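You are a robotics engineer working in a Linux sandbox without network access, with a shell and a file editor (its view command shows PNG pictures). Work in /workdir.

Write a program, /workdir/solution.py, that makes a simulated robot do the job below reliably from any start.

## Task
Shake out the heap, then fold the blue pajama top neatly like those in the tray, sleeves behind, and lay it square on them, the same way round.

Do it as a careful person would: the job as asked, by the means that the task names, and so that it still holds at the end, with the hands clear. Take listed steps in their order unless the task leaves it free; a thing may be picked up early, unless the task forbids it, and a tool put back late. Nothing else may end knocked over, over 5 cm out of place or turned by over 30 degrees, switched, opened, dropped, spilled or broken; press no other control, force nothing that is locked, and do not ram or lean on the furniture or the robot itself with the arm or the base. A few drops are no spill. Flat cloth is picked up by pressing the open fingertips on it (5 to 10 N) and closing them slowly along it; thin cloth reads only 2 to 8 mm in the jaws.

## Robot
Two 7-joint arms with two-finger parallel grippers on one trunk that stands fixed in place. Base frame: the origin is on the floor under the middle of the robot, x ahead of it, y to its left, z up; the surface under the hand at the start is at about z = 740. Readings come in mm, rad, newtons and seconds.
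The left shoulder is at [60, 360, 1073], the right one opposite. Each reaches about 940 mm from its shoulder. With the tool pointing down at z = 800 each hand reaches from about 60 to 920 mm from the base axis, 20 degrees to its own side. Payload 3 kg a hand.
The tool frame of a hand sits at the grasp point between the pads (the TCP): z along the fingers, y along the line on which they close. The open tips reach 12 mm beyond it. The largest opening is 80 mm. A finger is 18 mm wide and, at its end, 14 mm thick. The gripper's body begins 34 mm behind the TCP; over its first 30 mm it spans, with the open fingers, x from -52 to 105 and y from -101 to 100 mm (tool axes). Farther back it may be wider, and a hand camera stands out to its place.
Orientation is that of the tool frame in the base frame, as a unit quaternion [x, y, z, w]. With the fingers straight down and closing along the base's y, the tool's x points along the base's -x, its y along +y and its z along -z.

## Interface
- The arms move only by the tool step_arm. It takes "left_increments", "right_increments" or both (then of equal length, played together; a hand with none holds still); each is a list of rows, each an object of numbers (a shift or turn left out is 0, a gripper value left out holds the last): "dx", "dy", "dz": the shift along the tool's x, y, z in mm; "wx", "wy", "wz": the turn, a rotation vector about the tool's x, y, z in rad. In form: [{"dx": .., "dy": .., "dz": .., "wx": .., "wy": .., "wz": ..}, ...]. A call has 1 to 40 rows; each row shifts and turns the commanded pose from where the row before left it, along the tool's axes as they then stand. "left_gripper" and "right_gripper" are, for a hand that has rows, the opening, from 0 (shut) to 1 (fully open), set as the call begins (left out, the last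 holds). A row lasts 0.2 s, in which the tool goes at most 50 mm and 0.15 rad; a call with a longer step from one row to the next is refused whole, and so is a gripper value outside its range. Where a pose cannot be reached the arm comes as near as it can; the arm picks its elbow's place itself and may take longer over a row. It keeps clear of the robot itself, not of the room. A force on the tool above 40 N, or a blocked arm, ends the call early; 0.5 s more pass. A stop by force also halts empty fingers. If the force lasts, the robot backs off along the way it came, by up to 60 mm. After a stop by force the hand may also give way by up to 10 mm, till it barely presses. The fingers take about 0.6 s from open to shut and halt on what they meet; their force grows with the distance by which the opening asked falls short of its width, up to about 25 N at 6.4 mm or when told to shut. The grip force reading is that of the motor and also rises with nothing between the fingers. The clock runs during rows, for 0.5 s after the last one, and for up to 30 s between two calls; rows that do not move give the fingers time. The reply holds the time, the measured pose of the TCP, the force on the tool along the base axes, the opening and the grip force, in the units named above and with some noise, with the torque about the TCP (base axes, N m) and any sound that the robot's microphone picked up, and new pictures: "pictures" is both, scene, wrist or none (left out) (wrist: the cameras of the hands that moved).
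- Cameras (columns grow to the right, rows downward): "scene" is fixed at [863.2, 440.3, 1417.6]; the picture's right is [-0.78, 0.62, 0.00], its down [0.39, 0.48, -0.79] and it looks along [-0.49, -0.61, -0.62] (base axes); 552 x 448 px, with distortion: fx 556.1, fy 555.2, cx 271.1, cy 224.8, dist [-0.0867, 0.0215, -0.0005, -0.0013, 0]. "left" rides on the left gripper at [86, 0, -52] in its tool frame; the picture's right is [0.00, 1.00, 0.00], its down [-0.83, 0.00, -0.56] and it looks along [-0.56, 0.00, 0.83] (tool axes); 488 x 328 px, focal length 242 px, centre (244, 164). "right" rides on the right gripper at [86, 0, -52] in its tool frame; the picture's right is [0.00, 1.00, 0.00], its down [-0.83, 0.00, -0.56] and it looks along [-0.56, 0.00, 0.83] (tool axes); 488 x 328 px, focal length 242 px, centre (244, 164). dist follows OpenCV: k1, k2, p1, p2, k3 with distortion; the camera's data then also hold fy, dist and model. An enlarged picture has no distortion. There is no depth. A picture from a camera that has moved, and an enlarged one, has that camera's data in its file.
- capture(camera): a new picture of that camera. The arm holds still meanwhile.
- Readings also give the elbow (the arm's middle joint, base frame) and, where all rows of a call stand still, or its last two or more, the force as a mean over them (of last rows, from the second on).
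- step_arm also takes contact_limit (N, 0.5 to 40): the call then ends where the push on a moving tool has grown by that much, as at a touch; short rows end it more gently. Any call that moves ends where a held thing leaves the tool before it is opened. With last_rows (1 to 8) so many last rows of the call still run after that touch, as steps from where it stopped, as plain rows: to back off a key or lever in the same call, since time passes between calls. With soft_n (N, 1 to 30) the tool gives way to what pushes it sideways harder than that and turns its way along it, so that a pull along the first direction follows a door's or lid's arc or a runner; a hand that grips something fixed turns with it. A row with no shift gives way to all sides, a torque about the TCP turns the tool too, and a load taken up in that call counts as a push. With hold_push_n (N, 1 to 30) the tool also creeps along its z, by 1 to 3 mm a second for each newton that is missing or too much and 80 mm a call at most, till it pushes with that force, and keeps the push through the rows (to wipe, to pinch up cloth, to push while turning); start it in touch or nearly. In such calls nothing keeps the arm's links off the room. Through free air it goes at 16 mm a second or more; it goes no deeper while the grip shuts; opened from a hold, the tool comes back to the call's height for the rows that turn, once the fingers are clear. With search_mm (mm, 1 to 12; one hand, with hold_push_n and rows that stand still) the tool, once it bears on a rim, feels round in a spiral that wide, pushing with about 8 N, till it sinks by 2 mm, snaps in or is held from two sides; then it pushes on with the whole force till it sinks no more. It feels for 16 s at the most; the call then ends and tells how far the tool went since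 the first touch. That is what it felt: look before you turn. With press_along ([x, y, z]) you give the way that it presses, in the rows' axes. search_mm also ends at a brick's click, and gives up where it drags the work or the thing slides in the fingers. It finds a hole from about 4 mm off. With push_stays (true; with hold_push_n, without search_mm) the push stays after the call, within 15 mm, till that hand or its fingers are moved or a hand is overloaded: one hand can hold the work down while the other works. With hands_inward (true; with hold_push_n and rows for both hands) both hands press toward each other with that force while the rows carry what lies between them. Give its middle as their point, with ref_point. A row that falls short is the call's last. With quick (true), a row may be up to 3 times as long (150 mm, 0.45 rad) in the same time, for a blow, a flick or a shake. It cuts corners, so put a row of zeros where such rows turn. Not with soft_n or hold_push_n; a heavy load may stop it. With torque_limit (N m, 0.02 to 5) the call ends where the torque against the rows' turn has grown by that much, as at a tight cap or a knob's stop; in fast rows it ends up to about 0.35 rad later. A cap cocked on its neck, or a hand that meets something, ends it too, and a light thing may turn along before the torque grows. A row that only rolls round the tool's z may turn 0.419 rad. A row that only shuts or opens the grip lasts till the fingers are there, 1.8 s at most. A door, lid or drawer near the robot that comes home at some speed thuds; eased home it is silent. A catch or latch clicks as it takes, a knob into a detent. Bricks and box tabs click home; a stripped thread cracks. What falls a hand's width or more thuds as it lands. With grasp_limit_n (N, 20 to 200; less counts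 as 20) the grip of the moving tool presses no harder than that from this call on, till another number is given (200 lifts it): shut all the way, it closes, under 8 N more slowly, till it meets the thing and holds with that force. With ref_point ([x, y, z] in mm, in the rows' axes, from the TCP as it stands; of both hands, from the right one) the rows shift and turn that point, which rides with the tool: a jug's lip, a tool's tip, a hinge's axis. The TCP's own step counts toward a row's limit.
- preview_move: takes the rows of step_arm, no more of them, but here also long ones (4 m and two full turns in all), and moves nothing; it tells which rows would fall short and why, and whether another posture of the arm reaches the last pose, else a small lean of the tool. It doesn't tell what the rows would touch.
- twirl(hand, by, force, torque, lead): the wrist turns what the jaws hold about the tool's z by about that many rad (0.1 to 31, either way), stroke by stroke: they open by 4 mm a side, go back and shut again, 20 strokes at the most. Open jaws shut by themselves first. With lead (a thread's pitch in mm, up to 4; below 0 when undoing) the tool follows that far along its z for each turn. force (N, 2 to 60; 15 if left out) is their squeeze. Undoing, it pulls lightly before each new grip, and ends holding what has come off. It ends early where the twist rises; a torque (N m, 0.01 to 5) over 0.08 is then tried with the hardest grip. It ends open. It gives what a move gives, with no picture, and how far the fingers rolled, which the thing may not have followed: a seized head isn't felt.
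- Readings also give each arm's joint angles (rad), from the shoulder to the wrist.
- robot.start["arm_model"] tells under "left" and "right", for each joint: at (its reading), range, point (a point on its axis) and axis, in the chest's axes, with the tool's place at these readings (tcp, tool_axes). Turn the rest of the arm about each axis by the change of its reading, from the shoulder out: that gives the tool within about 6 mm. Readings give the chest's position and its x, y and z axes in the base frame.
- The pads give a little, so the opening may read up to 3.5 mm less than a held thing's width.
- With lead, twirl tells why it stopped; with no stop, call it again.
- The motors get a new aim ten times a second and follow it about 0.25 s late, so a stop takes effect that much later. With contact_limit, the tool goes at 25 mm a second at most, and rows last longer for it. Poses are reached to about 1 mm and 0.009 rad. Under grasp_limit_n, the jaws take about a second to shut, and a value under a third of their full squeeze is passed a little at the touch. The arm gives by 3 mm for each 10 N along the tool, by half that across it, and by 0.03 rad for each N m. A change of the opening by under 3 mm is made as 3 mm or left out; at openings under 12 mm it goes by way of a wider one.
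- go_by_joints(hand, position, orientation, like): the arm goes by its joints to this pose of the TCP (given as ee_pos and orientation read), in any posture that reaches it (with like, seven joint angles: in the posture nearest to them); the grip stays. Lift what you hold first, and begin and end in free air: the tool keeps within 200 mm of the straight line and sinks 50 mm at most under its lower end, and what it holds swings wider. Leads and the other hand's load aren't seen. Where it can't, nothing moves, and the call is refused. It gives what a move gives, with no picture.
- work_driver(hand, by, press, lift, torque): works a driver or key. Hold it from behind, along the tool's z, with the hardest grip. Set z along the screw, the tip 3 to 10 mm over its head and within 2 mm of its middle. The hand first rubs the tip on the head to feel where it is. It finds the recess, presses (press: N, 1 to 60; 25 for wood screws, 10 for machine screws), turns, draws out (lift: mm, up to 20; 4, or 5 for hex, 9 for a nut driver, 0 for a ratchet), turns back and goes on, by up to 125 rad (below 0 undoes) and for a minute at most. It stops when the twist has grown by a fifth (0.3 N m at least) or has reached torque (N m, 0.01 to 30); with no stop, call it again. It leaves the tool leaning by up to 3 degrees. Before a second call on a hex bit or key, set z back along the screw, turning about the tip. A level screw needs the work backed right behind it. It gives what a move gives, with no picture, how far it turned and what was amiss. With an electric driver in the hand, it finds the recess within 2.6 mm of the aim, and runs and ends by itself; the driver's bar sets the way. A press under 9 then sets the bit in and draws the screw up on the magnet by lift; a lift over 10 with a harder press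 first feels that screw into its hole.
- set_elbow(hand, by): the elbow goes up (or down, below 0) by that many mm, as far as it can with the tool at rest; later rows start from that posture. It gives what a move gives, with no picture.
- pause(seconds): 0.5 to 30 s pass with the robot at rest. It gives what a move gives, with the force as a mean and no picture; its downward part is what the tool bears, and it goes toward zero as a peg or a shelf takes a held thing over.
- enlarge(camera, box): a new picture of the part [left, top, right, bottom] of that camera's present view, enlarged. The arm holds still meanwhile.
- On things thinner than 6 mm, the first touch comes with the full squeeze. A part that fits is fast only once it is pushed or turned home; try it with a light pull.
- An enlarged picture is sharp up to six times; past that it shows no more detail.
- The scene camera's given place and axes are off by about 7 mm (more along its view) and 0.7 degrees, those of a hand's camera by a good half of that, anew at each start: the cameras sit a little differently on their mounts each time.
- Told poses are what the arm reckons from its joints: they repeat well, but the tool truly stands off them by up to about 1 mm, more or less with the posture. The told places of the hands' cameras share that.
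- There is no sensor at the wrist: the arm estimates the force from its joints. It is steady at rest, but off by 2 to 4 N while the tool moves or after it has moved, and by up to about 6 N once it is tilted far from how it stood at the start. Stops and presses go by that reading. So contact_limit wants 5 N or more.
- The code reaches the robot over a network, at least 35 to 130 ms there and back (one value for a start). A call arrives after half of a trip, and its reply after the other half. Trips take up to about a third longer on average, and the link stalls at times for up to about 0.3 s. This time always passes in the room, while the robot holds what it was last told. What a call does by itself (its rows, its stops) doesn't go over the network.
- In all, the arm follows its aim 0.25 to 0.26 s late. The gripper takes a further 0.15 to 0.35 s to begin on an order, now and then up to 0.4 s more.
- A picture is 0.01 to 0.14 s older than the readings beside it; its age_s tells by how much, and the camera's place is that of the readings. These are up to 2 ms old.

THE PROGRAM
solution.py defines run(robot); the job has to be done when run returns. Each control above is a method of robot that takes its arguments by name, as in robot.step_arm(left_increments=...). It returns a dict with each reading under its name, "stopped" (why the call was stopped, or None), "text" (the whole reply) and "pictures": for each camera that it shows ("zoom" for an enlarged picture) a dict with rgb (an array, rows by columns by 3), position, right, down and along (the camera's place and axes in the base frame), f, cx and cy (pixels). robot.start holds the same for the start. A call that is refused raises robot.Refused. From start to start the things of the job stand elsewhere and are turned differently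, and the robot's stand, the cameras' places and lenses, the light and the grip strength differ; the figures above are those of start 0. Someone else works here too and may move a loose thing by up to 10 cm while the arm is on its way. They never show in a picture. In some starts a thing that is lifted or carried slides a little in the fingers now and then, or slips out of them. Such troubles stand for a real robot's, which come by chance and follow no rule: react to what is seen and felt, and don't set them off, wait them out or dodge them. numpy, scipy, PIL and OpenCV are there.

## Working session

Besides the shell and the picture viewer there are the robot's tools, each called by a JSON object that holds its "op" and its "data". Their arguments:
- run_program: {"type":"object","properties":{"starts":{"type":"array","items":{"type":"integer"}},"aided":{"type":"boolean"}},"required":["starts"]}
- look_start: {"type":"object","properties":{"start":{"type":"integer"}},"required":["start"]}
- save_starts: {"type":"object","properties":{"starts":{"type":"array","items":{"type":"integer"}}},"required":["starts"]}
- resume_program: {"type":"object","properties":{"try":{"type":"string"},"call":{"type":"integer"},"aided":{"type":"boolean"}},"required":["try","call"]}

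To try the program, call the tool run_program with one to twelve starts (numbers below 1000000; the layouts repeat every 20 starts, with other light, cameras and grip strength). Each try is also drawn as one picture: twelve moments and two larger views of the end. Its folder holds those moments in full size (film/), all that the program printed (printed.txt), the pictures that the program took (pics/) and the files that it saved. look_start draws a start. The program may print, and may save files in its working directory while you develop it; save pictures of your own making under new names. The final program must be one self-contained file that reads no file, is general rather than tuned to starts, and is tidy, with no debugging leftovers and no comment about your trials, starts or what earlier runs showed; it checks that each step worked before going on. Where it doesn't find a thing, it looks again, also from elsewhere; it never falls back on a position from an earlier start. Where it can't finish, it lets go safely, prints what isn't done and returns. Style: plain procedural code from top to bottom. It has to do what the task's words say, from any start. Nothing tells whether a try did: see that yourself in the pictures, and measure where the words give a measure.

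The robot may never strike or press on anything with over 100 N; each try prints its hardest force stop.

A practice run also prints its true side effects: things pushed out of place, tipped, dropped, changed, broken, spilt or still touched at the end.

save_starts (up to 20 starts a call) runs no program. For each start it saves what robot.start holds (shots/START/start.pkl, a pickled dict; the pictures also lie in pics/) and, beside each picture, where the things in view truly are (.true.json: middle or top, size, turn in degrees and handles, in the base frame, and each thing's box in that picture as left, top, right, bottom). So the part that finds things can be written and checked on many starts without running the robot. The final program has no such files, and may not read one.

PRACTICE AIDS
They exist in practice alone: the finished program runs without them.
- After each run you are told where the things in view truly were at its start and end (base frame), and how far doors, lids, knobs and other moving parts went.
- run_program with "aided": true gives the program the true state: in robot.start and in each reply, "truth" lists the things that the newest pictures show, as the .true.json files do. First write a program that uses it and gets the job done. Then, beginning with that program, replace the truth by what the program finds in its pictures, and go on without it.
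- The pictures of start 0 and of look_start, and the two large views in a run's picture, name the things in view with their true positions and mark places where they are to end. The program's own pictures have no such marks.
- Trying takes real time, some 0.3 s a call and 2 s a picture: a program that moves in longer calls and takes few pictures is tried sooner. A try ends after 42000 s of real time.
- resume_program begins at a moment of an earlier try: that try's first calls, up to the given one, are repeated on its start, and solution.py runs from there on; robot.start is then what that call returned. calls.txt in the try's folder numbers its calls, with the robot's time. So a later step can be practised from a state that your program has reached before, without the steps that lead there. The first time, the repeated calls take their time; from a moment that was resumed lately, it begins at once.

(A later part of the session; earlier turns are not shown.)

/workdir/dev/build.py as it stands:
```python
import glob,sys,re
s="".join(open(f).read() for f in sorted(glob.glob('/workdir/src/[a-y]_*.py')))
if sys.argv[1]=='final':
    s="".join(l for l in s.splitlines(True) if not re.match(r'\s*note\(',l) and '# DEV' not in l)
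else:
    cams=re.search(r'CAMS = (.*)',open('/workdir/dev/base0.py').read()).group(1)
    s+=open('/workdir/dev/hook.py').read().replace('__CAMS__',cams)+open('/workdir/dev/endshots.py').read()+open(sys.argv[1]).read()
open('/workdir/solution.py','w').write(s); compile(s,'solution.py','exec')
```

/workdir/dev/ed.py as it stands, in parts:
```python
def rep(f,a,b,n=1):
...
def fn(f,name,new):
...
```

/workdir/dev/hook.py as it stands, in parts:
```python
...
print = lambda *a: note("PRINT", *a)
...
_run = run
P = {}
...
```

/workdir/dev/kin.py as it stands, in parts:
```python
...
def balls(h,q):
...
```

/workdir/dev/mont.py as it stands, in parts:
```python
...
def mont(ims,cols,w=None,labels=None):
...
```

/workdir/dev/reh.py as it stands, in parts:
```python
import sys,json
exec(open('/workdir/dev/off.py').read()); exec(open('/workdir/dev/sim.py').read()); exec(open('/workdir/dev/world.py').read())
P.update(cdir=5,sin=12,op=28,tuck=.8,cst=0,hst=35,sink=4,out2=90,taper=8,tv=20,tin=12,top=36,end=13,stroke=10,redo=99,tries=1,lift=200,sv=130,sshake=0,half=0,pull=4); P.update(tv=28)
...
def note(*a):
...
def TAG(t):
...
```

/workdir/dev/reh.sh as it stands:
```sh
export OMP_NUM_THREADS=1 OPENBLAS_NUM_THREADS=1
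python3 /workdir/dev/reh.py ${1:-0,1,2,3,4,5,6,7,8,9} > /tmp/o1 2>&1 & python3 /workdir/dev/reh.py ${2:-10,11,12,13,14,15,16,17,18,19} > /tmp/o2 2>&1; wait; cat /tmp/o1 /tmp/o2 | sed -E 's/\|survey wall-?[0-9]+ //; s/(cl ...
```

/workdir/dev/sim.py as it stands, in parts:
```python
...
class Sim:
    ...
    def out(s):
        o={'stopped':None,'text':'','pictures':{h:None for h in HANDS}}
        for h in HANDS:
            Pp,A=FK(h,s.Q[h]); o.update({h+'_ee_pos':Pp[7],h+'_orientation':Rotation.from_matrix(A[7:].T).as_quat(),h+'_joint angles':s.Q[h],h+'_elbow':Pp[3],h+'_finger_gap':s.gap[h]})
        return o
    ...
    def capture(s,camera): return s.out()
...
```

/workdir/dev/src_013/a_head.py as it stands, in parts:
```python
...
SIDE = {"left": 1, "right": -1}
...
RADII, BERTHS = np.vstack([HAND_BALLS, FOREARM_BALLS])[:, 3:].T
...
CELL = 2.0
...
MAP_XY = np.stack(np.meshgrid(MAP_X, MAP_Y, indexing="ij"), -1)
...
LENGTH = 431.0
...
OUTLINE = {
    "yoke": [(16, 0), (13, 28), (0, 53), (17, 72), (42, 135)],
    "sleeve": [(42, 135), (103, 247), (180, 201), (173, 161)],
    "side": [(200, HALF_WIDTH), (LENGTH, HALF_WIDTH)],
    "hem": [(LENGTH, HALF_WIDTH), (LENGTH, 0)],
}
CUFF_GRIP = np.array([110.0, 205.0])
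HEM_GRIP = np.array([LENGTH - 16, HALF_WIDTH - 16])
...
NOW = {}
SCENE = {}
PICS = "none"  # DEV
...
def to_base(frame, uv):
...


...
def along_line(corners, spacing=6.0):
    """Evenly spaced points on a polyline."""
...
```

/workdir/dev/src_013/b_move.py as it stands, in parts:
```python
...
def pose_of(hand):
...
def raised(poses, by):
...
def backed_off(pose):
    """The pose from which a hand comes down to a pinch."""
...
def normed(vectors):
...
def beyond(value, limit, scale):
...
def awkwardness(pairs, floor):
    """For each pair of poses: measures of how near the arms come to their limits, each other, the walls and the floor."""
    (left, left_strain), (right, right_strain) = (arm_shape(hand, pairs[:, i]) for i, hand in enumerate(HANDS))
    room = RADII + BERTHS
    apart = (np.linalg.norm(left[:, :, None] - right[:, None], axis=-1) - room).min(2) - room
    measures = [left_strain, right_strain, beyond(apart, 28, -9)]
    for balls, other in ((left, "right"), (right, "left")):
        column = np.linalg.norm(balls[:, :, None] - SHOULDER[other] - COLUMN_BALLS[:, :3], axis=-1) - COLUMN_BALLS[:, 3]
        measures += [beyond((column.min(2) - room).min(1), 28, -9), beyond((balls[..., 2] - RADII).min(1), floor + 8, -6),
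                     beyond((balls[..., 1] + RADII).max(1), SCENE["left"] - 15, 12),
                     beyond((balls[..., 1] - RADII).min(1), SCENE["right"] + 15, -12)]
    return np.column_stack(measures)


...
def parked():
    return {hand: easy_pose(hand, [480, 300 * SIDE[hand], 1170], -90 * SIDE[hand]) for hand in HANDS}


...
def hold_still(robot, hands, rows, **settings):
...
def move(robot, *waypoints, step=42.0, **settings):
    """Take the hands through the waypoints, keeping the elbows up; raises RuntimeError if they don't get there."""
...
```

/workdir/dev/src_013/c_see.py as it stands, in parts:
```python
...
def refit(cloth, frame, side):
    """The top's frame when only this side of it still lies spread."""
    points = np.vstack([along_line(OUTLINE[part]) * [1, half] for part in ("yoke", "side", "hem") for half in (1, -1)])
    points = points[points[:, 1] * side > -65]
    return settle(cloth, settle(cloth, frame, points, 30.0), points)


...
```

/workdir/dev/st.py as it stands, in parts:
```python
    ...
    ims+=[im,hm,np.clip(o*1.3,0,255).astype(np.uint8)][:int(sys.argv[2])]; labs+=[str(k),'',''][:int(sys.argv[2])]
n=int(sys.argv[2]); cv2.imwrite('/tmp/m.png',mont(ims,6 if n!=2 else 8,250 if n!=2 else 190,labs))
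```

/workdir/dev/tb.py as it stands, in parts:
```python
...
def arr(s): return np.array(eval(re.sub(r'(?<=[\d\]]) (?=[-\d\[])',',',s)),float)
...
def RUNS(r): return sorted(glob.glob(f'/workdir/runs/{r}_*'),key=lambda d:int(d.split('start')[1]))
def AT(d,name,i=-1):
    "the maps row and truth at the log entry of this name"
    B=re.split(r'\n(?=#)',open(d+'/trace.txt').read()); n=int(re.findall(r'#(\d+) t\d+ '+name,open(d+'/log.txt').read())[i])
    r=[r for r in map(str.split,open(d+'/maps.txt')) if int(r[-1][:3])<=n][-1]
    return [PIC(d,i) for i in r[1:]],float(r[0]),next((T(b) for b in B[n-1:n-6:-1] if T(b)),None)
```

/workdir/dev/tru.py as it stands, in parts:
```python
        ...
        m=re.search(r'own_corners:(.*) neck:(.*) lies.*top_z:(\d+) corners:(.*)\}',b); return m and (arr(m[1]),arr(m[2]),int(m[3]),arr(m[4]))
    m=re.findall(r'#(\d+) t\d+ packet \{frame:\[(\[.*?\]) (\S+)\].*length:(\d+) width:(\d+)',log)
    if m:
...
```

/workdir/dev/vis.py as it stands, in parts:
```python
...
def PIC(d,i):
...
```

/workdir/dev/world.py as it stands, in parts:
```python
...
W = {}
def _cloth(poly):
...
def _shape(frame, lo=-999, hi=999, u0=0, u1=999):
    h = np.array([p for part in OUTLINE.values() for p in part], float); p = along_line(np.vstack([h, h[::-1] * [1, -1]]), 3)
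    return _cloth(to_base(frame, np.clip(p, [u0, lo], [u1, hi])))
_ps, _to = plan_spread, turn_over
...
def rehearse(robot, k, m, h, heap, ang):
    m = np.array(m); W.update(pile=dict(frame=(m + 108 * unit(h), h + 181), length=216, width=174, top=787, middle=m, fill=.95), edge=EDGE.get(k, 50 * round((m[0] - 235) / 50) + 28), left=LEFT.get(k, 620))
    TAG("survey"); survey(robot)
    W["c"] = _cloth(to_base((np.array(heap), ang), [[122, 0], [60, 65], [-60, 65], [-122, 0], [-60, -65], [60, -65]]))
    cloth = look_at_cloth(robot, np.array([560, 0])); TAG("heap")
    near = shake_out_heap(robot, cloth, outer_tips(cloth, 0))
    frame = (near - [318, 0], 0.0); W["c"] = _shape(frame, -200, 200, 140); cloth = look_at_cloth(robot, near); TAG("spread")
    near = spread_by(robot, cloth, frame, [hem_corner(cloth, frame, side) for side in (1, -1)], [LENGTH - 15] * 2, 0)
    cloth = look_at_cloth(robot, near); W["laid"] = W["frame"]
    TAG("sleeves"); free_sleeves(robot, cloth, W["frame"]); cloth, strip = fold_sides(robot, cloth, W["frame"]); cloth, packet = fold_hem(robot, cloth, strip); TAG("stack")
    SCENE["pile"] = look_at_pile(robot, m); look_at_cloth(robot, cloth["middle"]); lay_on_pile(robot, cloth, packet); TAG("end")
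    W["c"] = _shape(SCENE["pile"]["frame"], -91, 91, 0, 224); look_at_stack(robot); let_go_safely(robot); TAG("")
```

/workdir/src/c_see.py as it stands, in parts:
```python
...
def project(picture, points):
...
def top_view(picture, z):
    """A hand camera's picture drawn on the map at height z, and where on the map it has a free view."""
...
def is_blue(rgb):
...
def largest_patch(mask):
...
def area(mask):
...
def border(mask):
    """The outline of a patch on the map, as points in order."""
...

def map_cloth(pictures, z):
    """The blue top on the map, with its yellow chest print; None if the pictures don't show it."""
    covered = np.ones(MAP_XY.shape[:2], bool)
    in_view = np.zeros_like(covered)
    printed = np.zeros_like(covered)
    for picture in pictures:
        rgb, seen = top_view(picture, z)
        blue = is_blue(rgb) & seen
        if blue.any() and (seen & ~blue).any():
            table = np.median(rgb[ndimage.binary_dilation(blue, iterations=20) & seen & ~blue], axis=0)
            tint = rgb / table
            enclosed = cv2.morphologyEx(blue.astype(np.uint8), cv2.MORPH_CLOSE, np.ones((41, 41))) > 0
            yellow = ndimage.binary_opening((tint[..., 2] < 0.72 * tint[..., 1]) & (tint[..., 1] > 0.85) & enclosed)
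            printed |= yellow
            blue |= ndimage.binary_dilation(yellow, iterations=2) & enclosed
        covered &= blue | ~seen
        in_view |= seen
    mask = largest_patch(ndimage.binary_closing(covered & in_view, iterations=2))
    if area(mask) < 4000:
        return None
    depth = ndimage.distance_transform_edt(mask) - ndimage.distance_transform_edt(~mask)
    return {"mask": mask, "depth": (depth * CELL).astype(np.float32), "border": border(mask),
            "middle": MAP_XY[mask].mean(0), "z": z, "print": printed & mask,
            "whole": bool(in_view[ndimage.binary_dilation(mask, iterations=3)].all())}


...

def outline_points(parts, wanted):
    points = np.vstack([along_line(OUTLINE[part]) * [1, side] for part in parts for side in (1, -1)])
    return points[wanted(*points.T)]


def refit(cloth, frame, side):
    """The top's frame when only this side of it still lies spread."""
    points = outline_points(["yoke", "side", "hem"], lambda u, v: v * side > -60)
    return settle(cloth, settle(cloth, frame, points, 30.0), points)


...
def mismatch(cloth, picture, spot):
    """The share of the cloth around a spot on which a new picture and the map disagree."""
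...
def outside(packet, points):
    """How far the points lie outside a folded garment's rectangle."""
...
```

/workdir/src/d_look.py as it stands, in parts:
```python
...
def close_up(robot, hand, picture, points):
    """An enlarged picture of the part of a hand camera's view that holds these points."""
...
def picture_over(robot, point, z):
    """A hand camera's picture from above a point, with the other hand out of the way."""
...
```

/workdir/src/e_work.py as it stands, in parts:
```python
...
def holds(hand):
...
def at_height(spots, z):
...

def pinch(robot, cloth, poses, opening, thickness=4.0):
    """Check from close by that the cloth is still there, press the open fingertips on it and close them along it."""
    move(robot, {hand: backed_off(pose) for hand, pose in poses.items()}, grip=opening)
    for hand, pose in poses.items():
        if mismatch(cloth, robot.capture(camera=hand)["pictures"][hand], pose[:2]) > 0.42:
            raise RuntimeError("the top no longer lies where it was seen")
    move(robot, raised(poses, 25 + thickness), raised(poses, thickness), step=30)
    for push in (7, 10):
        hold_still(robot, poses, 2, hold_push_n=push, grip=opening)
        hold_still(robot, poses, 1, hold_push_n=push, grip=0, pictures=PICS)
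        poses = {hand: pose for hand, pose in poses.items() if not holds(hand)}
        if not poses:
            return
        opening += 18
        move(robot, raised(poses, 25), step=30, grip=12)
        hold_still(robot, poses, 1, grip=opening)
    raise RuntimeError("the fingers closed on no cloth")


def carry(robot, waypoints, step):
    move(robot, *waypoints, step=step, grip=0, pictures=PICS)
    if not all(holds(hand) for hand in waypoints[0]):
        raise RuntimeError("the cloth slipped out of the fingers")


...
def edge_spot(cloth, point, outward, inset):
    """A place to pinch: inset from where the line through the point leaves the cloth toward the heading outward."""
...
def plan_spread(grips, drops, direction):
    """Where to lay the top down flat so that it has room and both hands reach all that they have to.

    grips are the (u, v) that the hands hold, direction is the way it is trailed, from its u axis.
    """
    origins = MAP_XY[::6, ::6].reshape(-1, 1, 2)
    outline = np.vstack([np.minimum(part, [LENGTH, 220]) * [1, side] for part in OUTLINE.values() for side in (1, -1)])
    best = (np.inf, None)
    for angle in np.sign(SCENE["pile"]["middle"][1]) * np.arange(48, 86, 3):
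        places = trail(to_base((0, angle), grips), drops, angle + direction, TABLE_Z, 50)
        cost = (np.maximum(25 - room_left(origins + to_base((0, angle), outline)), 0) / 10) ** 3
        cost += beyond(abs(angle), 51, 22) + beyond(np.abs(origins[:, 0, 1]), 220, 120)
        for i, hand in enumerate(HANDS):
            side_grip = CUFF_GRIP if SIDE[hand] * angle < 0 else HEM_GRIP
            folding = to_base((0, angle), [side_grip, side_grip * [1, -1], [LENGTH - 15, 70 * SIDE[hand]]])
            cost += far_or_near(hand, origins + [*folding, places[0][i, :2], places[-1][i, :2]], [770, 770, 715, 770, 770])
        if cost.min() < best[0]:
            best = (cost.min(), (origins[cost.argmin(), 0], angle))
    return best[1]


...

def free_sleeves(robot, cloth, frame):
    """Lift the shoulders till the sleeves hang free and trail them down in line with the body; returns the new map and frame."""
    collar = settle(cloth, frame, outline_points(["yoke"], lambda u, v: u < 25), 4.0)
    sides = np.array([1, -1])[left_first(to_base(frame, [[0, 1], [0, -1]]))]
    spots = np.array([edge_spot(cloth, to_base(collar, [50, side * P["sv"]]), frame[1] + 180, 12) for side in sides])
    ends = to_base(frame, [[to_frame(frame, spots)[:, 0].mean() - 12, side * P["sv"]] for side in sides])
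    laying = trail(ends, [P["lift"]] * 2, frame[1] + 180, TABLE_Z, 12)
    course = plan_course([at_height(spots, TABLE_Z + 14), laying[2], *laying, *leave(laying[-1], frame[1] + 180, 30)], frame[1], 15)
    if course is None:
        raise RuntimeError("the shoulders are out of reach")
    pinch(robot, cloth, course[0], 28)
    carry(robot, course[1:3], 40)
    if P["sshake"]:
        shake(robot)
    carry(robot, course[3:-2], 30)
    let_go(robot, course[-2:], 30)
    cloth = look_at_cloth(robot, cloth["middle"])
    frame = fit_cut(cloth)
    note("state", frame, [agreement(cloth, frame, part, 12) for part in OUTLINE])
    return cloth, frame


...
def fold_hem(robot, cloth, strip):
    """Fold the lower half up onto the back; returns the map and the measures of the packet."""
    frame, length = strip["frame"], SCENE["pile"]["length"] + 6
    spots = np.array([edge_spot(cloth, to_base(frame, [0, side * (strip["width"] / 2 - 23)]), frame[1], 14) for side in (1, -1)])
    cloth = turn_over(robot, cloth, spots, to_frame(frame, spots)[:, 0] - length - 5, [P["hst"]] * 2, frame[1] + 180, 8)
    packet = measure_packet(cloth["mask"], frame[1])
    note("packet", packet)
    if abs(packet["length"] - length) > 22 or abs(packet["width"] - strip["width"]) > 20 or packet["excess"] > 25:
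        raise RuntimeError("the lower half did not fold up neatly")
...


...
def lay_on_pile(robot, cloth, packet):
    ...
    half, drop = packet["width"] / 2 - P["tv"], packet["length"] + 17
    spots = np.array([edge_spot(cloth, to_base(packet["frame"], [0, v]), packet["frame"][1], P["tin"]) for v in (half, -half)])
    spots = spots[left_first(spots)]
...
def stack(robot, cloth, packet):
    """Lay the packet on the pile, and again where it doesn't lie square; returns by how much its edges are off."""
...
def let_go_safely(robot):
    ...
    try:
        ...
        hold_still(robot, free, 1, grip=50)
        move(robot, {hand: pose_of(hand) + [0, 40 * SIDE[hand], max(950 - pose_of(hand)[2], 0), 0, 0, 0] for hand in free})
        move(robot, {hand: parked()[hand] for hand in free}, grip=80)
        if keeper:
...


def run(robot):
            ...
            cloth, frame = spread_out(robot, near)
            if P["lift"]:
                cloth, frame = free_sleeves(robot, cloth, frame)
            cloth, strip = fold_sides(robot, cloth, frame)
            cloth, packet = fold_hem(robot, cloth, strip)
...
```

```bash
cd /workdir && cat > /tmp/e.py <<'EOF'
exec(open('/workdir/dev/ed.py').read())
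fn('e_work.py','free_sleeves','')
rep('e_work.py','''            if P["lift"]:
                cloth, frame = free_sleeves(robot, cloth, frame)
''','')
fn('c_see.py','outline_points','')
rep('c_see.py','''    points = outline_points(["yoke", "side", "hem"], lambda u, v: v * side > -60)
''','''    points = np.vstack([along_line(OUTLINE[part]) * [1, half] for part in ("yoke", "side", "hem") for half in (1, -1)])
    points = points[points[:, 1] * side > -60]
''')
fn('e_work.py','pinch','''
def pinch(robot, cloth, poses, opening, thickness=4.0):
    """Check from close by that the cloth is still there, press the open fingertips on it and close them along it."""
    move(robot, {hand: backed_off(pose) for hand, pose in poses.items()}, grip=opening)
    for hand, pose in poses.items():
        if mismatch(cloth, robot.capture(camera=hand)["pictures"][hand], pose[:2]) > 0.42:
            raise RuntimeError("the top no longer lies where it was seen")
    for push in (7, 9, 10):
        move(robot, raised(poses, 25 + thickness), raised(poses, thickness), step=30)
        for _ in range(3):
            hold_still(robot, poses, 2, hold_push_n=push, grip=opening)
            if all(NOW[hand + "_contact_force"][2] > 3 for hand in poses):
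                break
        hold_still(robot, poses, 1, hold_push_n=push, grip=0, pictures=PICS)
        poses = {hand: pose + np.r_[5 * normed(cloth["middle"] - pose[:2]), 0, 0, 0, 0]
                 for hand, pose in poses.items() if not holds(hand)}
        if not poses:
            return
        note("miss", *poses)
        opening = min(opening + 12, 70)
        move(robot, raised(poses, 25), step=30, grip=12)
        hold_still(robot, poses, 1, grip=opening)
    raise RuntimeError("the fingers closed on no cloth")
''')
fn('c_see.py','map_cloth','''
def map_cloth(pictures, z):
    """The blue top on the map, with the yellow chest print that it encloses; None if the pictures don't show it."""
    covered = np.ones(MAP_XY.shape[:2], bool)
    in_view = np.zeros_like(covered)
    yellow = np.zeros_like(covered)
    for picture in pictures:
        rgb, seen = top_view(picture, z)
        covered &= ndimage.binary_fill_holes(is_blue(rgb)) | ~seen
        yellow |= (rgb[..., 1] > 1.25 * rgb[..., 2]) & seen
        in_view |= seen
    mask = largest_patch(ndimage.binary_closing(covered & in_view, iterations=2))
    if area(mask) < 4000:
        return None
    depth = ndimage.distance_transform_edt(mask) - ndimage.distance_transform_edt(~mask)
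    return {"mask": mask, "depth": (depth * CELL).astype(np.float32), "border": border(mask),
            "middle": MAP_XY[mask].mean(0), "z": z, "print": yellow & mask,
            "whole": bool(in_view[ndimage.binary_dilation(mask, iterations=3)].all())}
''')
rep('c_see.py','ndimage.binary_fill_holes(is_blue(rgb)) | ~seen','is_blue(rgb) | ~seen')
rep('b_move.py','''        measures += [beyond((column.min(2) - room).min(1), 28, -9), beyond((balls[..., 2] - RADII).min(1), floor + 8, -6),
''','''        off_pile = np.maximum(outside(SCENE["pile"], balls[..., :2]), balls[..., 2] - SCENE["pile"]["top"] + 4)
        height = np.minimum((balls[..., 2] - RADII).min(1) - floor, (off_pile - RADII).min(1))
        measures += [beyond((column.min(2) - room).min(1), 28, -9), beyond(height, 8, -6),
''')
rep('e_work.py','''    outline = np.vstack([np.minimum(part, [LENGTH, 220]) * [1, side] for part in OUTLINE.values() for side in (1, -1)])''','''    outline = np.vstack([WORKING_ROOM, WORKING_ROOM * [1, -1]])''')
rep('a_head.py','''CUFF_GRIP =''','''WORKING_ROOM = np.array([(0, 53), (42, 135), (103, 220), (260, 190), (LENGTH - 10, 200), (LENGTH, 100), (LENGTH, 0)])
CUFF_GRIP =''')
rep('e_work.py','''    frame, length = strip["frame"], SCENE["pile"]["length"] + 6
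    spots = np.array([edge_spot(cloth, to_base(frame, [0, side * (strip["width"] / 2 - 23)]), frame[1], 14) for side in (1, -1)])''','''    frame, length = strip["frame"], SCENE["pile"]["length"] + P["len"]
    flanks = [edge_spot(cloth, to_base(frame, [strip["length"] - 25, 0]), frame[1] + turn, P["hv"]) for turn in (90, -90)]
    spots = np.array([edge_spot(cloth, flank, frame[1], P["hin"]) for flank in flanks])''')
rep('e_work.py','''    spots = np.array([edge_spot(cloth, to_base(packet["frame"], [0, v]), packet["frame"][1], P["tin"]) for v in (half, -half)])''','''    spots = to_base(packet["frame"], [[packet["length"] - P["tin"], v] for v in (half, -half)])''')
EOF
python3 /tmp/e.py
cat > dev/P.py <<'EOF'
BASE = dict(half=2, taper=18, tv=24, pull=6, sin=14, op=32, hin=15, hv=17, len=10, cst=0, hst=35, sink=4, tin=6, top=48, end=15, stroke=10, redo=99, tries=1)
EOF
sed -i "s#+open('/workdir/dev/endshots.py').read()#+open('/workdir/dev/P.py').read()+open('/workdir/dev/endshots.py').read()#" dev/build.py
sed -i "s#^P.update(cdir.*#exec(open('/workdir/dev/P.py').read()); P.update(BASE)#" dev/reh.py
python3 - <<'EOF'
s=open('/workdir/dev/world.py').read()
s=s.replace('TAG("sleeves"); free_sleeves(robot, cloth, W["frame"]); ','')
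s=s.replace("    return _cloth(to_base(frame, np.clip(p, [u0, lo], [u1, hi])))","    t = np.clip(p[:, 0] - 100, 0, 999) / 315 * 17; p[:, 1] = np.clip(p[:, 1], lo - 3 + t, hi + 3 - t)\n    return _cloth(to_base(frame, np.clip(p, [u0, -999], [u1, 999])))")
open('/workdir/dev/world.py','w').write(s)
EOF
bash dev/reh.sh; cat > /tmp/t.py <<'EOF'
exec(open('/workdir/dev/tb.py').read())
for d in RUNS('013'): print(d[-2:],[area(map_cloth(*AT(d,n,i)[:2])['print']) for n,i in (('state',0),('state',1),('state',2),('strip',0),('final',0))],end=' ')
EOF
python3 /tmp/t.py
```

```text
Traceback (most recent call last):
  File "/workdir/dev/reh.py", line 18, in <module>
    try: rehearse(r,k,*LAY[k]['pile'],*heap_of(k))
         ~~~~~~~~^^^^^^^^^^^^^^^^^^^^^^^^^^^^^^^^^
  File "<string>", line 34, in rehearse
  File "<string>", line 780, in shake_out_heap
  File "<string>", line 631, in pinch
  File "<string>", line 631, in <genexpr>
KeyError: 'left_contact_force'
Traceback (most recent call last):
  File "/workdir/dev/reh.py", line 18, in <module>
    try: rehearse(r,k,*LAY[k]['pile'],*heap_of(k))
         ~~~~~~~~^^^^^^^^^^^^^^^^^^^^^^^^^^^^^^^^^
  File "<string>", line 34, in rehearse
  File "<string>", line 780, in shake_out_heap
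  File "<string>", line 631, in pinch
  File "<string>", line 631, in <genexpr>
KeyError: 'left_contact_force'
21 [32.0, 0.0, 0.0, 0.0, 3444.0] 24 [212.0, 0.0, 0.0, 0.0, 2636.0] 27 [344.0, 0.0, 0.0, 0.0, 2868.0] 28 [316.0, 0.0, 0.0, 0.0, 3060.0] 29 [236.0, 0.0, 0.0, 0.0, 3448.0] 32 [112.0, 0.0, 0.0, 0.0, 3116.0] 33 [428.0, 0.0, 0.0, 0.0, 3148.0] 35 [92.0, 0.0, 0.0, 0.0, 3292.0] 37 [192.0, 0.0, 0.0, 0.0, 2560.0] 39 [32.0, 0.0, 0.0, 0.0, 3468.0] 
```

```bash
cd /workdir && sed -i "s/h+'_elbow':Pp\[3\]/h+'_contact_force':[0,0,7],h+'_elbow':Pp[3]/" dev/sim.py && bash dev/reh.sh
```

```text
0 [360. 256.] -48.0  |f2 3.2@0,11  |stack 1.8@0,7 sw-32
1 [528. 388.] -78.0  |f2 4.1@0,28  |stack 3.7@0,24  
2 [432. 280.] -60.0  |f-2 3.6@0,11  
3 [372. 244.] -54.0  |f-2 3.5@0,11  
4 [540. 328.] -78.0  |f2 5.3@6,28 q484 sw-34 |stack 3.2@0,24  
5 [444. 292.] -63.0  |f-2 3.8@0,10  
6 [444. 292.] -63.0  |f-2 3.8@0,10  
7 [372. 244.] -54.0  |f-2 3.5@0,11  |stack 6.1@13,5 joint4
8 [420. 268.] -57.0  |f-1 wall-19 |f-2 3.5@0,11  |end wall-47
9 [360. 256.] -51.0  |f-2 3.3@0,11   
10 [420. 280.] -57.0  |f-2 3.3@0,11  
11 [384. 304.] -54.0  |f-2 3.0@0,11  wall2
12 [360. 244.] -54.0  |f-2 3.3@0,11  |stack 3.0@12,23 sw-34
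13 [372. 244.] -54.0  |spread clear3 |f-2 3.5@0,11  
14 [360. 232.] -54.0  |f-2 3.5@0,11  |stack 2.5@0,7 joint9
15 [540. 352.] -78.0  |f2 5.5@6,28  |stack 3.3@0,24 
16 [540. 328.] -78.0  |f2 5.3@6,28 q484 sw-32 |stack 3.3@0,24 
17 [492. 364.] -72.0  |f-2 3.3@0,24  |stack 3.0@0,24  
18 [372. 292.] -51.0  |f-2 3.1@0,11  
19 [516. 412.] -75.0  |f1 3.8@0,3  |f2 3.0@0,28  |stack 3.6@0,24  wall8
```

```bash
cd /workdir && cat > /tmp/e.py <<'EOF'
exec(open('/workdir/dev/ed.py').read())
rep('b_move.py','[480, 300 * SIDE[hand], 1170]','[480, 270 * SIDE[hand], 1170]')
rep('e_work.py','''        move(robot, {hand: pose_of(hand) + [0, 40 * SIDE[hand], max(950 - pose_of(hand)[2], 0), 0, 0, 0] for hand in free})
''','''        apart = 25 * normed((pose_of("left") - pose_of("right"))[:2])
        move(robot, {hand: pose_of(hand) + [*apart * SIDE[hand], max(950 - pose_of(hand)[2], 0), 0, 0, 0] for hand in free})
''')
EOF
python3 /tmp/e.py; cat > dev/endshots.py <<'EOF'
def dev_run(robot):
    _run(robot)
    if "final" in open("log.txt").read():
        pile = SCENE["pile"]; box = at_height(to_base((pile["middle"], pile["frame"][1]), [[u, v] for u in (-140, 140) for v in (-120, 120)]), 800)
        note("shots a", *[close_up(robot, "right", picture_over(robot, pile["middle"] + d, 1080), box)["id"] for d in ([10, 0], [10, 60])])
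EOF
cat > dev/v8.py <<'EOF'
def variant(k):
    i = [1, 4, 7, 8, 10, 12, 13, 15, 16, 17, 18, 19].index(k)
    top, tin = [(48, 6), (56, 8), (44, 2), (56, 0)][i % 4]; tv, pull = [(24, 6), (20, 0), (26, 10)][i // 4]
    return dict(BASE, top=top, tin=tin, tv=tv, pull=pull, tag=f"{top}/{tin}/{tv}/{pull}")
EOF
python3 dev/build.py dev/v8.py
cat > dev/top.py <<'EOF'
# final states drawn in the pile's frame as the program measured it
exec(open('/workdir/dev/tb.py').read()); ims=[];labs=[]
for d in RUNS(sys.argv[1]):
    log=open(d+'/log.txt').read(); m=re.search(r'shots a (\S+)',log); k=int(d.split('start')[1])
    if not m: continue
    s=re.findall(r'pile:\{frame:\[\[.*?\] (\S+)\] middle:(\[.*?\])',log)[-1]; p=PIC(d,m[1]); f=(arr(s[1]),LAY[k%20]['pile'][1]+180)
    XY=to_base(f,np.stack(np.meshgrid(np.arange(-150,150.),np.arange(-128,128.),indexing='ij'),-1)); q=project(p,np.dstack([XY,np.full(XY.shape[:2],800)])).astype(np.float32)
    im=np.clip(cv2.remap(p['rgb'],q[...,0],q[...,1],cv2.INTER_LINEAR)[...,::-1]*1.35,0,255).astype(np.uint8).copy(); cv2.rectangle(im,(128-94,150-114),(128+94,150+114),(255,255,255))
    ims.append(im); labs.append(str(k)); print(k,*[re.sub(r'.*length:','',x) for x in re.findall('final.*',log)],'miss' if 'miss' in log else '')
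cv2.imwrite('/tmp/m.png',mont(ims,6,None,labs))
EOF
```

```text
(no output)
```

{"op": "run_program", "data": {"starts": [1,4,7,8,10,12,13,15,16,17,18,19], "aided": true}}

```text
start 1: the program ran to its end; ended at 210 s after 132 calls; force stops 0; side effects: none; picture: runs/015_start1/film.png
truly, at the start (base frame, mm): blue pajama top middle [662.0, 170.0, 772.0], its own corners (two of the hem, then the upper outer ends) [[583.0, 176.0, 741.0], [656.0, 174.0, 741.0], [698.0, 65.0, 741.0], [619.0, 254.0, 741.0]], the middle of its top edge [742.0, 135.0, 745.0], 20% lying open; folded red pajama top middle [434.0, -211.0, 776.0], turned -86.0 degrees; folded yellow pajama top middle [436.0, -217.0, 755.0], turned -89.0 degrees; valet tray middle [433.0, -216.0, 747.0], turned -88.0 degrees
truly, at the end (base frame, mm): blue pajama top middle [415.0, -220.0, 804.0], its own corners (two of the hem, then the upper outer ends) [[488.0, -169.0, 792.0], [490.0, -259.0, 790.0], [420.0, -245.0, 809.0], [448.0, -167.0, 806.0]], the middle of its top edge [533.0, -230.0, 788.0], 27% lying open; folded red pajama top middle [434.0, -211.0, 776.0], turned -86.0 degrees; folded yellow pajama top middle [436.0, -217.0, 755.0], turned -89.0 degrees; valet tray middle [433.0, -216.0, 747.0], turned -88.0 degrees

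start 4: the program ran to its end; ended at 223 s after 132 calls; force stops 0; side effects: none; picture: runs/015_start4/film.png
truly, at the start (base frame, mm): blue pajama top middle [694.0, 4.0, 772.0], its own corners (two of the hem, then the upper outer ends) [[616.0, -8.0, 741.0], [687.0, 7.0, 741.0], [753.0, -89.0, 741.0], [632.0, 76.0, 741.0]], the middle of its top edge [780.0, -10.0, 745.0], 20% lying open; folded red pajama top middle [532.0, -364.0, 776.0], turned -107.0 degrees; folded yellow pajama top middle [527.0, -371.0, 755.0], turned -110.0 degrees; valet tray middle [529.0, -368.0, 747.0], turned -108.0 degrees
truly, at the end (base frame, mm): blue pajama top middle [485.0, -347.0, 801.0], its own corners (two of the hem, then the upper outer ends) [[582.0, -332.0, 802.0], [552.0, -399.0, 790.0], [478.0, -390.0, 806.0], [515.0, -297.0, 805.0]], the middle of its top edge [600.0, -373.0, 788.0], 27% lying open; folded red pajama top middle [532.0, -364.0, 776.0], turned -107.0 degrees; valet tray middle [529.0, -368.0, 747.0], turned -108.0 degrees

start 7: the program ran to its end; ended at 210 s after 132 calls; force stops 0; side effects: none; picture: runs/015_start7/film.png
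truly, at the start (base frame, mm): blue pajama top middle [652.0, -122.0, 772.0], its own corners (two of the hem, then the upper outer ends) [[577.0, -94.0, 741.0], [647.0, -116.0, 741.0], [657.0, -232.0, 741.0], [632.0, -29.0, 741.0]], the middle of its top edge [719.0, -176.0, 745.0], 20% lying open; folded red pajama top middle [383.0, -350.0, 776.0], turned -106.0 degrees; folded yellow pajama top middle [378.0, -358.0, 755.0], turned -109.0 degrees; valet tray middle [380.0, -355.0, 747.0], turned -107.0 degrees
truly, at the end (base frame, mm): blue pajama top middle [366.0, -358.0, 801.0], its own corners (two of the hem, then the upper outer ends) [[454.0, -313.0, 791.0], [396.0, -441.0, 806.0], [384.0, -405.0, 804.0], [393.0, -321.0, 808.0]], the middle of its top edge [481.0, -405.0, 788.0], 30% lying open; folded red pajama top middle [383.0, -350.0, 776.0], turned -106.0 degrees; folded yellow pajama top middle [378.0, -358.0, 755.0], turned -109.0 degrees; valet tray middle [380.0, -355.0, 747.0], turned -107.0 degrees

start 8: the program ran to its end; ended at 212 s after 134 calls; force stops 0; side effects: none; picture: runs/015_start8/film.png
truly, at the start (base frame, mm): blue pajama top middle [704.0, -213.0, 772.0], its own corners (two of the hem, then the upper outer ends) [[625.0, -205.0, 741.0], [698.0, -209.0, 741.0], [738.0, -319.0, 741.0], [662.0, -129.0, 741.0]], the middle of its top edge [784.0, -249.0, 745.0], 21% lying open; folded red pajama top middle [476.0, -488.0, 776.0], turned -92.0 degrees; folded yellow pajama top middle [475.0, -499.0, 755.0], turned -94.0 degrees; valet tray middle [475.0, -493.0, 747.0], turned -93.0 degrees
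truly, at the end (base frame, mm): blue pajama top middle [467.0, -503.0, 803.0], its own corners (two of the hem, then the upper outer ends) [[532.0, -465.0, 793.0], [535.0, -557.0, 790.0], [467.0, -563.0, 810.0], [486.0, -480.0, 809.0]], the middle of its top edge [588.0, -517.0, 788.0], 29% lying open; folded red pajama top middle [476.0, -489.0, 776.0], turned -92.0 degrees; folded yellow pajama top middle [475.0, -499.0, 755.0], turned -94.0 degrees; valet tray middle [475.0, -493.0, 747.0], turned -93.0 degrees

start 10: the program ran to its end; ended at 219 s after 135 calls; force stops 0; side effects: none; picture: runs/015_start10/film.png
truly, at the start (base frame, mm): blue pajama top middle [648.0, 53.0, 772.0], its own corners (two of the hem, then the upper outer ends) [[577.0, 17.0, 741.0], [640.0, 53.0, 741.0], [733.0, -18.0, 741.0], [567.0, 101.0, 741.0]], the middle of its top edge [734.0, 65.0, 745.0], 20% lying open; folded red pajama top middle [531.0, -363.0, 776.0], turned -100.0 degrees; folded yellow pajama top middle [528.0, -376.0, 755.0], turned -103.0 degrees; valet tray middle [529.0, -368.0, 747.0], turned -101.0 degrees
truly, at the end (base frame, mm): blue pajama top middle [503.0, -354.0, 802.0], its own corners (two of the hem, then the upper outer ends) [[584.0, -337.0, 790.0], [565.0, -402.0, 790.0], [505.0, -420.0, 799.0], [526.0, -328.0, 806.0]], the middle of its top edge [621.0, -377.0, 788.0], 26% lying open; folded red pajama top middle [531.0, -363.0, 776.0], turned -100.0 degrees; folded yellow pajama top middle [528.0, -376.0, 755.0], turned -103.0 degrees; valet tray middle [529.0, -368.0, 747.0], turned -101.0 degrees

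start 12: the program ran to its end; ended at 208 s after 130 calls; force stops 0; side effects: none; picture: runs/015_start12/film.png
truly, at the start (base frame, mm): blue pajama top middle [630.0, 3.0, 772.0], its own corners (two of the hem, then the upper outer ends) [[556.0, 32.0, 741.0], [625.0, 9.0, 741.0], [633.0, -107.0, 741.0], [612.0, 96.0, 741.0]], the middle of its top edge [696.0, -53.0, 745.0], 21% lying open; folded red pajama top middle [376.0, -413.0, 776.0], turned -65.0 degrees; valet tray middle [377.0, -418.0, 747.0], turned -66.0 degrees
truly, at the end (base frame, mm): blue pajama top middle [345.0, -423.0, 803.0], its own corners (two of the hem, then the upper outer ends) [[396.0, -348.0, 791.0], [420.0, -421.0, 801.0], [408.0, -438.0, 799.0], [340.0, -388.0, 796.0]], the middle of its top edge [447.0, -378.0, 788.0], 26% lying open; folded red pajama top middle [376.0, -413.0, 776.0], turned -65.0 degrees; valet tray middle [377.0, -418.0, 747.0], turned -66.0 degrees

start 13: the program ran to its end; ended at 206 s after 133 calls; force stops 0; side effects: none; picture: runs/015_start13/film.png
truly, at the start (base frame, mm): blue pajama top middle [656.0, -139.0, 772.0], its own corners (two of the hem, then the upper outer ends) [[577.0, -146.0, 741.0], [649.0, -135.0, 741.0], [709.0, -235.0, 741.0], [598.0, -64.0, 741.0]], the middle of its top edge [740.0, -159.0, 745.0], 20% lying open; folded red pajama top middle [455.0, -400.0, 776.0], turned -85.0 degrees; valet tray middle [454.0, -405.0, 747.0], turned -86.0 degrees
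truly, at the end (base frame, mm): blue pajama top middle [429.0, -406.0, 803.0], its own corners (two of the hem, then the upper outer ends) [[485.0, -368.0, 790.0], [470.0, -472.0, 790.0], [460.0, -460.0, 795.0], [455.0, -356.0, 803.0]], the middle of its top edge [558.0, -400.0, 788.0], 29% lying open; folded red pajama top middle [455.0, -400.0, 776.0], turned -85.0 degrees; valet tray middle [454.0, -405.0, 747.0], turned -86.0 degrees

start 15: the program ran to its end; ended at 217 s after 137 calls; force stops 0; side effects: none; picture: runs/015_start15/film.png
truly, at the start (base frame, mm): blue pajama top middle [686.0, 125.0, 772.0], its own corners (two of the hem, then the upper outer ends) [[608.0, 116.0, 741.0], [679.0, 128.0, 741.0], [741.0, 30.0, 741.0], [627.0, 199.0, 741.0]], the middle of its top edge [772.0, 107.0, 745.0], 21% lying open; folded red pajama top middle [511.0, -288.0, 776.0], turned -112.0 degrees; folded yellow pajama top middle [505.0, -291.0, 755.0], turned -115.0 degrees; valet tray middle [508.0, -293.0, 747.0], turned -113.0 degrees
truly, at the end (base frame, mm): blue pajama top middle [487.0, -269.0, 802.0], its own corners (two of the hem, then the upper outer ends) [[582.0, -244.0, 799.0], [512.0, -334.0, 794.0], [505.0, -326.0, 794.0], [540.0, -249.0, 804.0]], the middle of its top edge [599.0, -332.0, 788.0], 29% lying open; folded red pajama top middle [511.0, -289.0, 776.0], turned -112.0 degrees; folded yellow pajama top middle [505.0, -292.0, 755.0], turned -115.0 degrees; valet tray middle [508.0, -293.0, 747.0], turned -113.0 degrees

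start 16: the program ran to its end; ended at 198 s after 133 calls; force stops 0; side effects: none; picture: runs/015_start16/film.png
truly, at the start (base frame, mm): blue pajama top middle [710.0, 20.0, 772.0], its own corners (two of the hem, then the upper outer ends) [[634.0, 44.0, 741.0], [705.0, 26.0, 741.0], [721.0, -89.0, 741.0], [686.0, 112.0, 741.0]], the middle of its top edge [781.0, -31.0, 745.0], 21% lying open; folded red pajama top middle [547.0, -437.0, 776.0], turned -71.0 degrees; folded yellow pajama top middle [549.0, -442.0, 755.0], turned -74.0 degrees; valet tray middle [547.0, -442.0, 747.0], turned -73.0 degrees
truly, at the end (base frame, mm): blue pajama top middle [529.0, -451.0, 801.0], its own corners (two of the hem, then the upper outer ends) [[593.0, -376.0, 796.0], [623.0, -481.0, 792.0], [560.0, -491.0, 795.0], [532.0, -398.0, 806.0]], the middle of its top edge [640.0, -421.0, 788.0], 28% lying open; folded red pajama top middle [547.0, -437.0, 776.0], turned -71.0 degrees; valet tray middle [547.0, -442.0, 747.0], turned -73.0 degrees

start 17: the program ran to its end; ended at 211 s after 134 calls; force stops 0; side effects: none; picture: runs/015_start17/film.png
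truly, at the start (base frame, mm): blue pajama top middle [641.0, 15.0, 772.0], its own corners (two of the hem, then the upper outer ends) [[565.0, -7.0, 741.0], [634.0, 17.0, 741.0], [711.0, -71.0, 741.0], [570.0, 78.0, 741.0]], the middle of its top edge [728.0, 11.0, 745.0], 21% lying open; folded red pajama top middle [461.0, -247.0, 776.0], turned -91.0 degrees; folded yellow pajama top middle [459.0, -257.0, 755.0], turned -94.0 degrees; valet tray middle [459.0, -251.0, 747.0], turned -92.0 degrees
truly, at the end (base frame, mm): blue pajama top middle [422.0, -233.0, 803.0], its own corners (two of the hem, then the upper outer ends) [[498.0, -192.0, 791.0], [509.0, -290.0, 788.0], [440.0, -299.0, 808.0], [423.0, -193.0, 802.0]], the middle of its top edge [541.0, -231.0, 788.0], 27% lying open; folded red pajama top middle [461.0, -247.0, 776.0], turned -91.0 degrees; folded yellow pajama top middle [459.0, -257.0, 755.0], turned -94.0 degrees; valet tray middle [459.0, -251.0, 747.0], turned -92.0 degrees

start 18: the program ran to its end; ended at 209 s after 131 calls; force stops 0; side effects: none; picture: runs/015_start18/film.png
truly, at the start (base frame, mm): blue pajama top middle [707.0, -31.0, 772.0], its own corners (two of the hem, then the upper outer ends) [[630.0, -12.0, 741.0], [701.0, -26.0, 741.0], [724.0, -140.0, 741.0], [677.0, 59.0, 741.0]], the middle of its top edge [780.0, -78.0, 745.0], 20% lying open; folded red pajama top middle [420.0, -304.0, 776.0], turned -92.0 degrees; folded yellow pajama top middle [418.0, -315.0, 755.0], turned -94.0 degrees; valet tray middle [419.0, -309.0, 747.0], turned -93.0 degrees
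truly, at the end (base frame, mm): blue pajama top middle [406.0, -310.0, 801.0], its own corners (two of the hem, then the upper outer ends) [[464.0, -269.0, 790.0], [472.0, -341.0, 792.0], [433.0, -364.0, 809.0], [451.0, -273.0, 802.0]], the middle of its top edge [537.0, -322.0, 785.0], 30% lying open; folded red pajama top middle [420.0, -304.0, 776.0], turned -92.0 degrees; folded yellow pajama top middle [418.0, -315.0, 755.0], turned -94.0 degrees; valet tray middle [418.0, -309.0, 747.0], turned -93.0 degrees

start 19: the program ran to its end; ended at 224 s after 134 calls; force stops 0; side effects: none; picture: runs/015_start19/film.png
truly, at the start (base frame, mm): blue pajama top middle [745.0, 177.0, 772.0], its own corners (two of the hem, then the upper outer ends) [[670.0, 205.0, 741.0], [740.0, 183.0, 741.0], [750.0, 67.0, 741.0], [726.0, 270.0, 741.0]], the middle of its top edge [812.0, 122.0, 745.0], 21% lying open; folded red pajama top middle [478.0, -188.0, 776.0], turned -86.0 degrees; folded yellow pajama top middle [480.0, -195.0, 755.0], turned -89.0 degrees; valet tray middle [477.0, -194.0, 747.0], turned -87.0 degrees
truly, at the end (base frame, mm): blue pajama top middle [445.0, -189.0, 801.0], its own corners (two of the hem, then the upper outer ends) [[523.0, -131.0, 793.0], [538.0, -235.0, 795.0], [495.0, -243.0, 801.0], [445.0, -155.0, 802.0]], the middle of its top edge [552.0, -164.0, 788.0], 26% lying open; folded red pajama top middle [478.0, -190.0, 776.0], turned -86.0 degrees; folded yellow pajama top middle [480.0, -197.0, 755.0], turned -89.0 degrees; valet tray middle [477.0, -195.0, 747.0], turned -88.0 degrees
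```

```bash
cd /workdir; ls; ls runs | tail -30; cat dev/P.py; cat dev/v8.py; wc -l src/*
```

```text
dev
pics
runs
shots
solution.py
src
start0
013_start29
013_start32
013_start33
013_start35
013_start37
013_start39
014_start0
014_start10
014_start11
014_start13
014_start14
014_start17
014_start18
014_start2
014_start3
014_start5
014_start6
014_start9
015_start1
015_start10
015_start12
015_start13
015_start15
015_start16
015_start17
015_start18
015_start19
015_start4
015_start7
015_start8
BASE = dict(half=2, taper=18, tv=24, pull=6, sin=14, op=32, hin=15, hv=17, len=10, cst=0, hst=35, sink=4, tin=6, top=48, end=15, stroke=10, redo=99, tries=1)
def variant(k):
    i = [1, 4, 7, 8, 10, 12, 13, 15, 16, 17, 18, 19].index(k)
    top, tin = [(48, 6), (56, 8), (44, 2), (56, 0)][i % 4]; tv, pull = [(24, 6), (20, 0), (26, 10)][i // 4]
    return dict(BASE, top=top, tin=tin, tv=tv, pull=pull, tag=f"{top}/{tin}/{tv}/{pull}")
   83 src/a_head.py
  189 src/b_move.py
  213 src/c_see.py
   81 src/d_look.py
  422 src/e_work.py
  988 total
```

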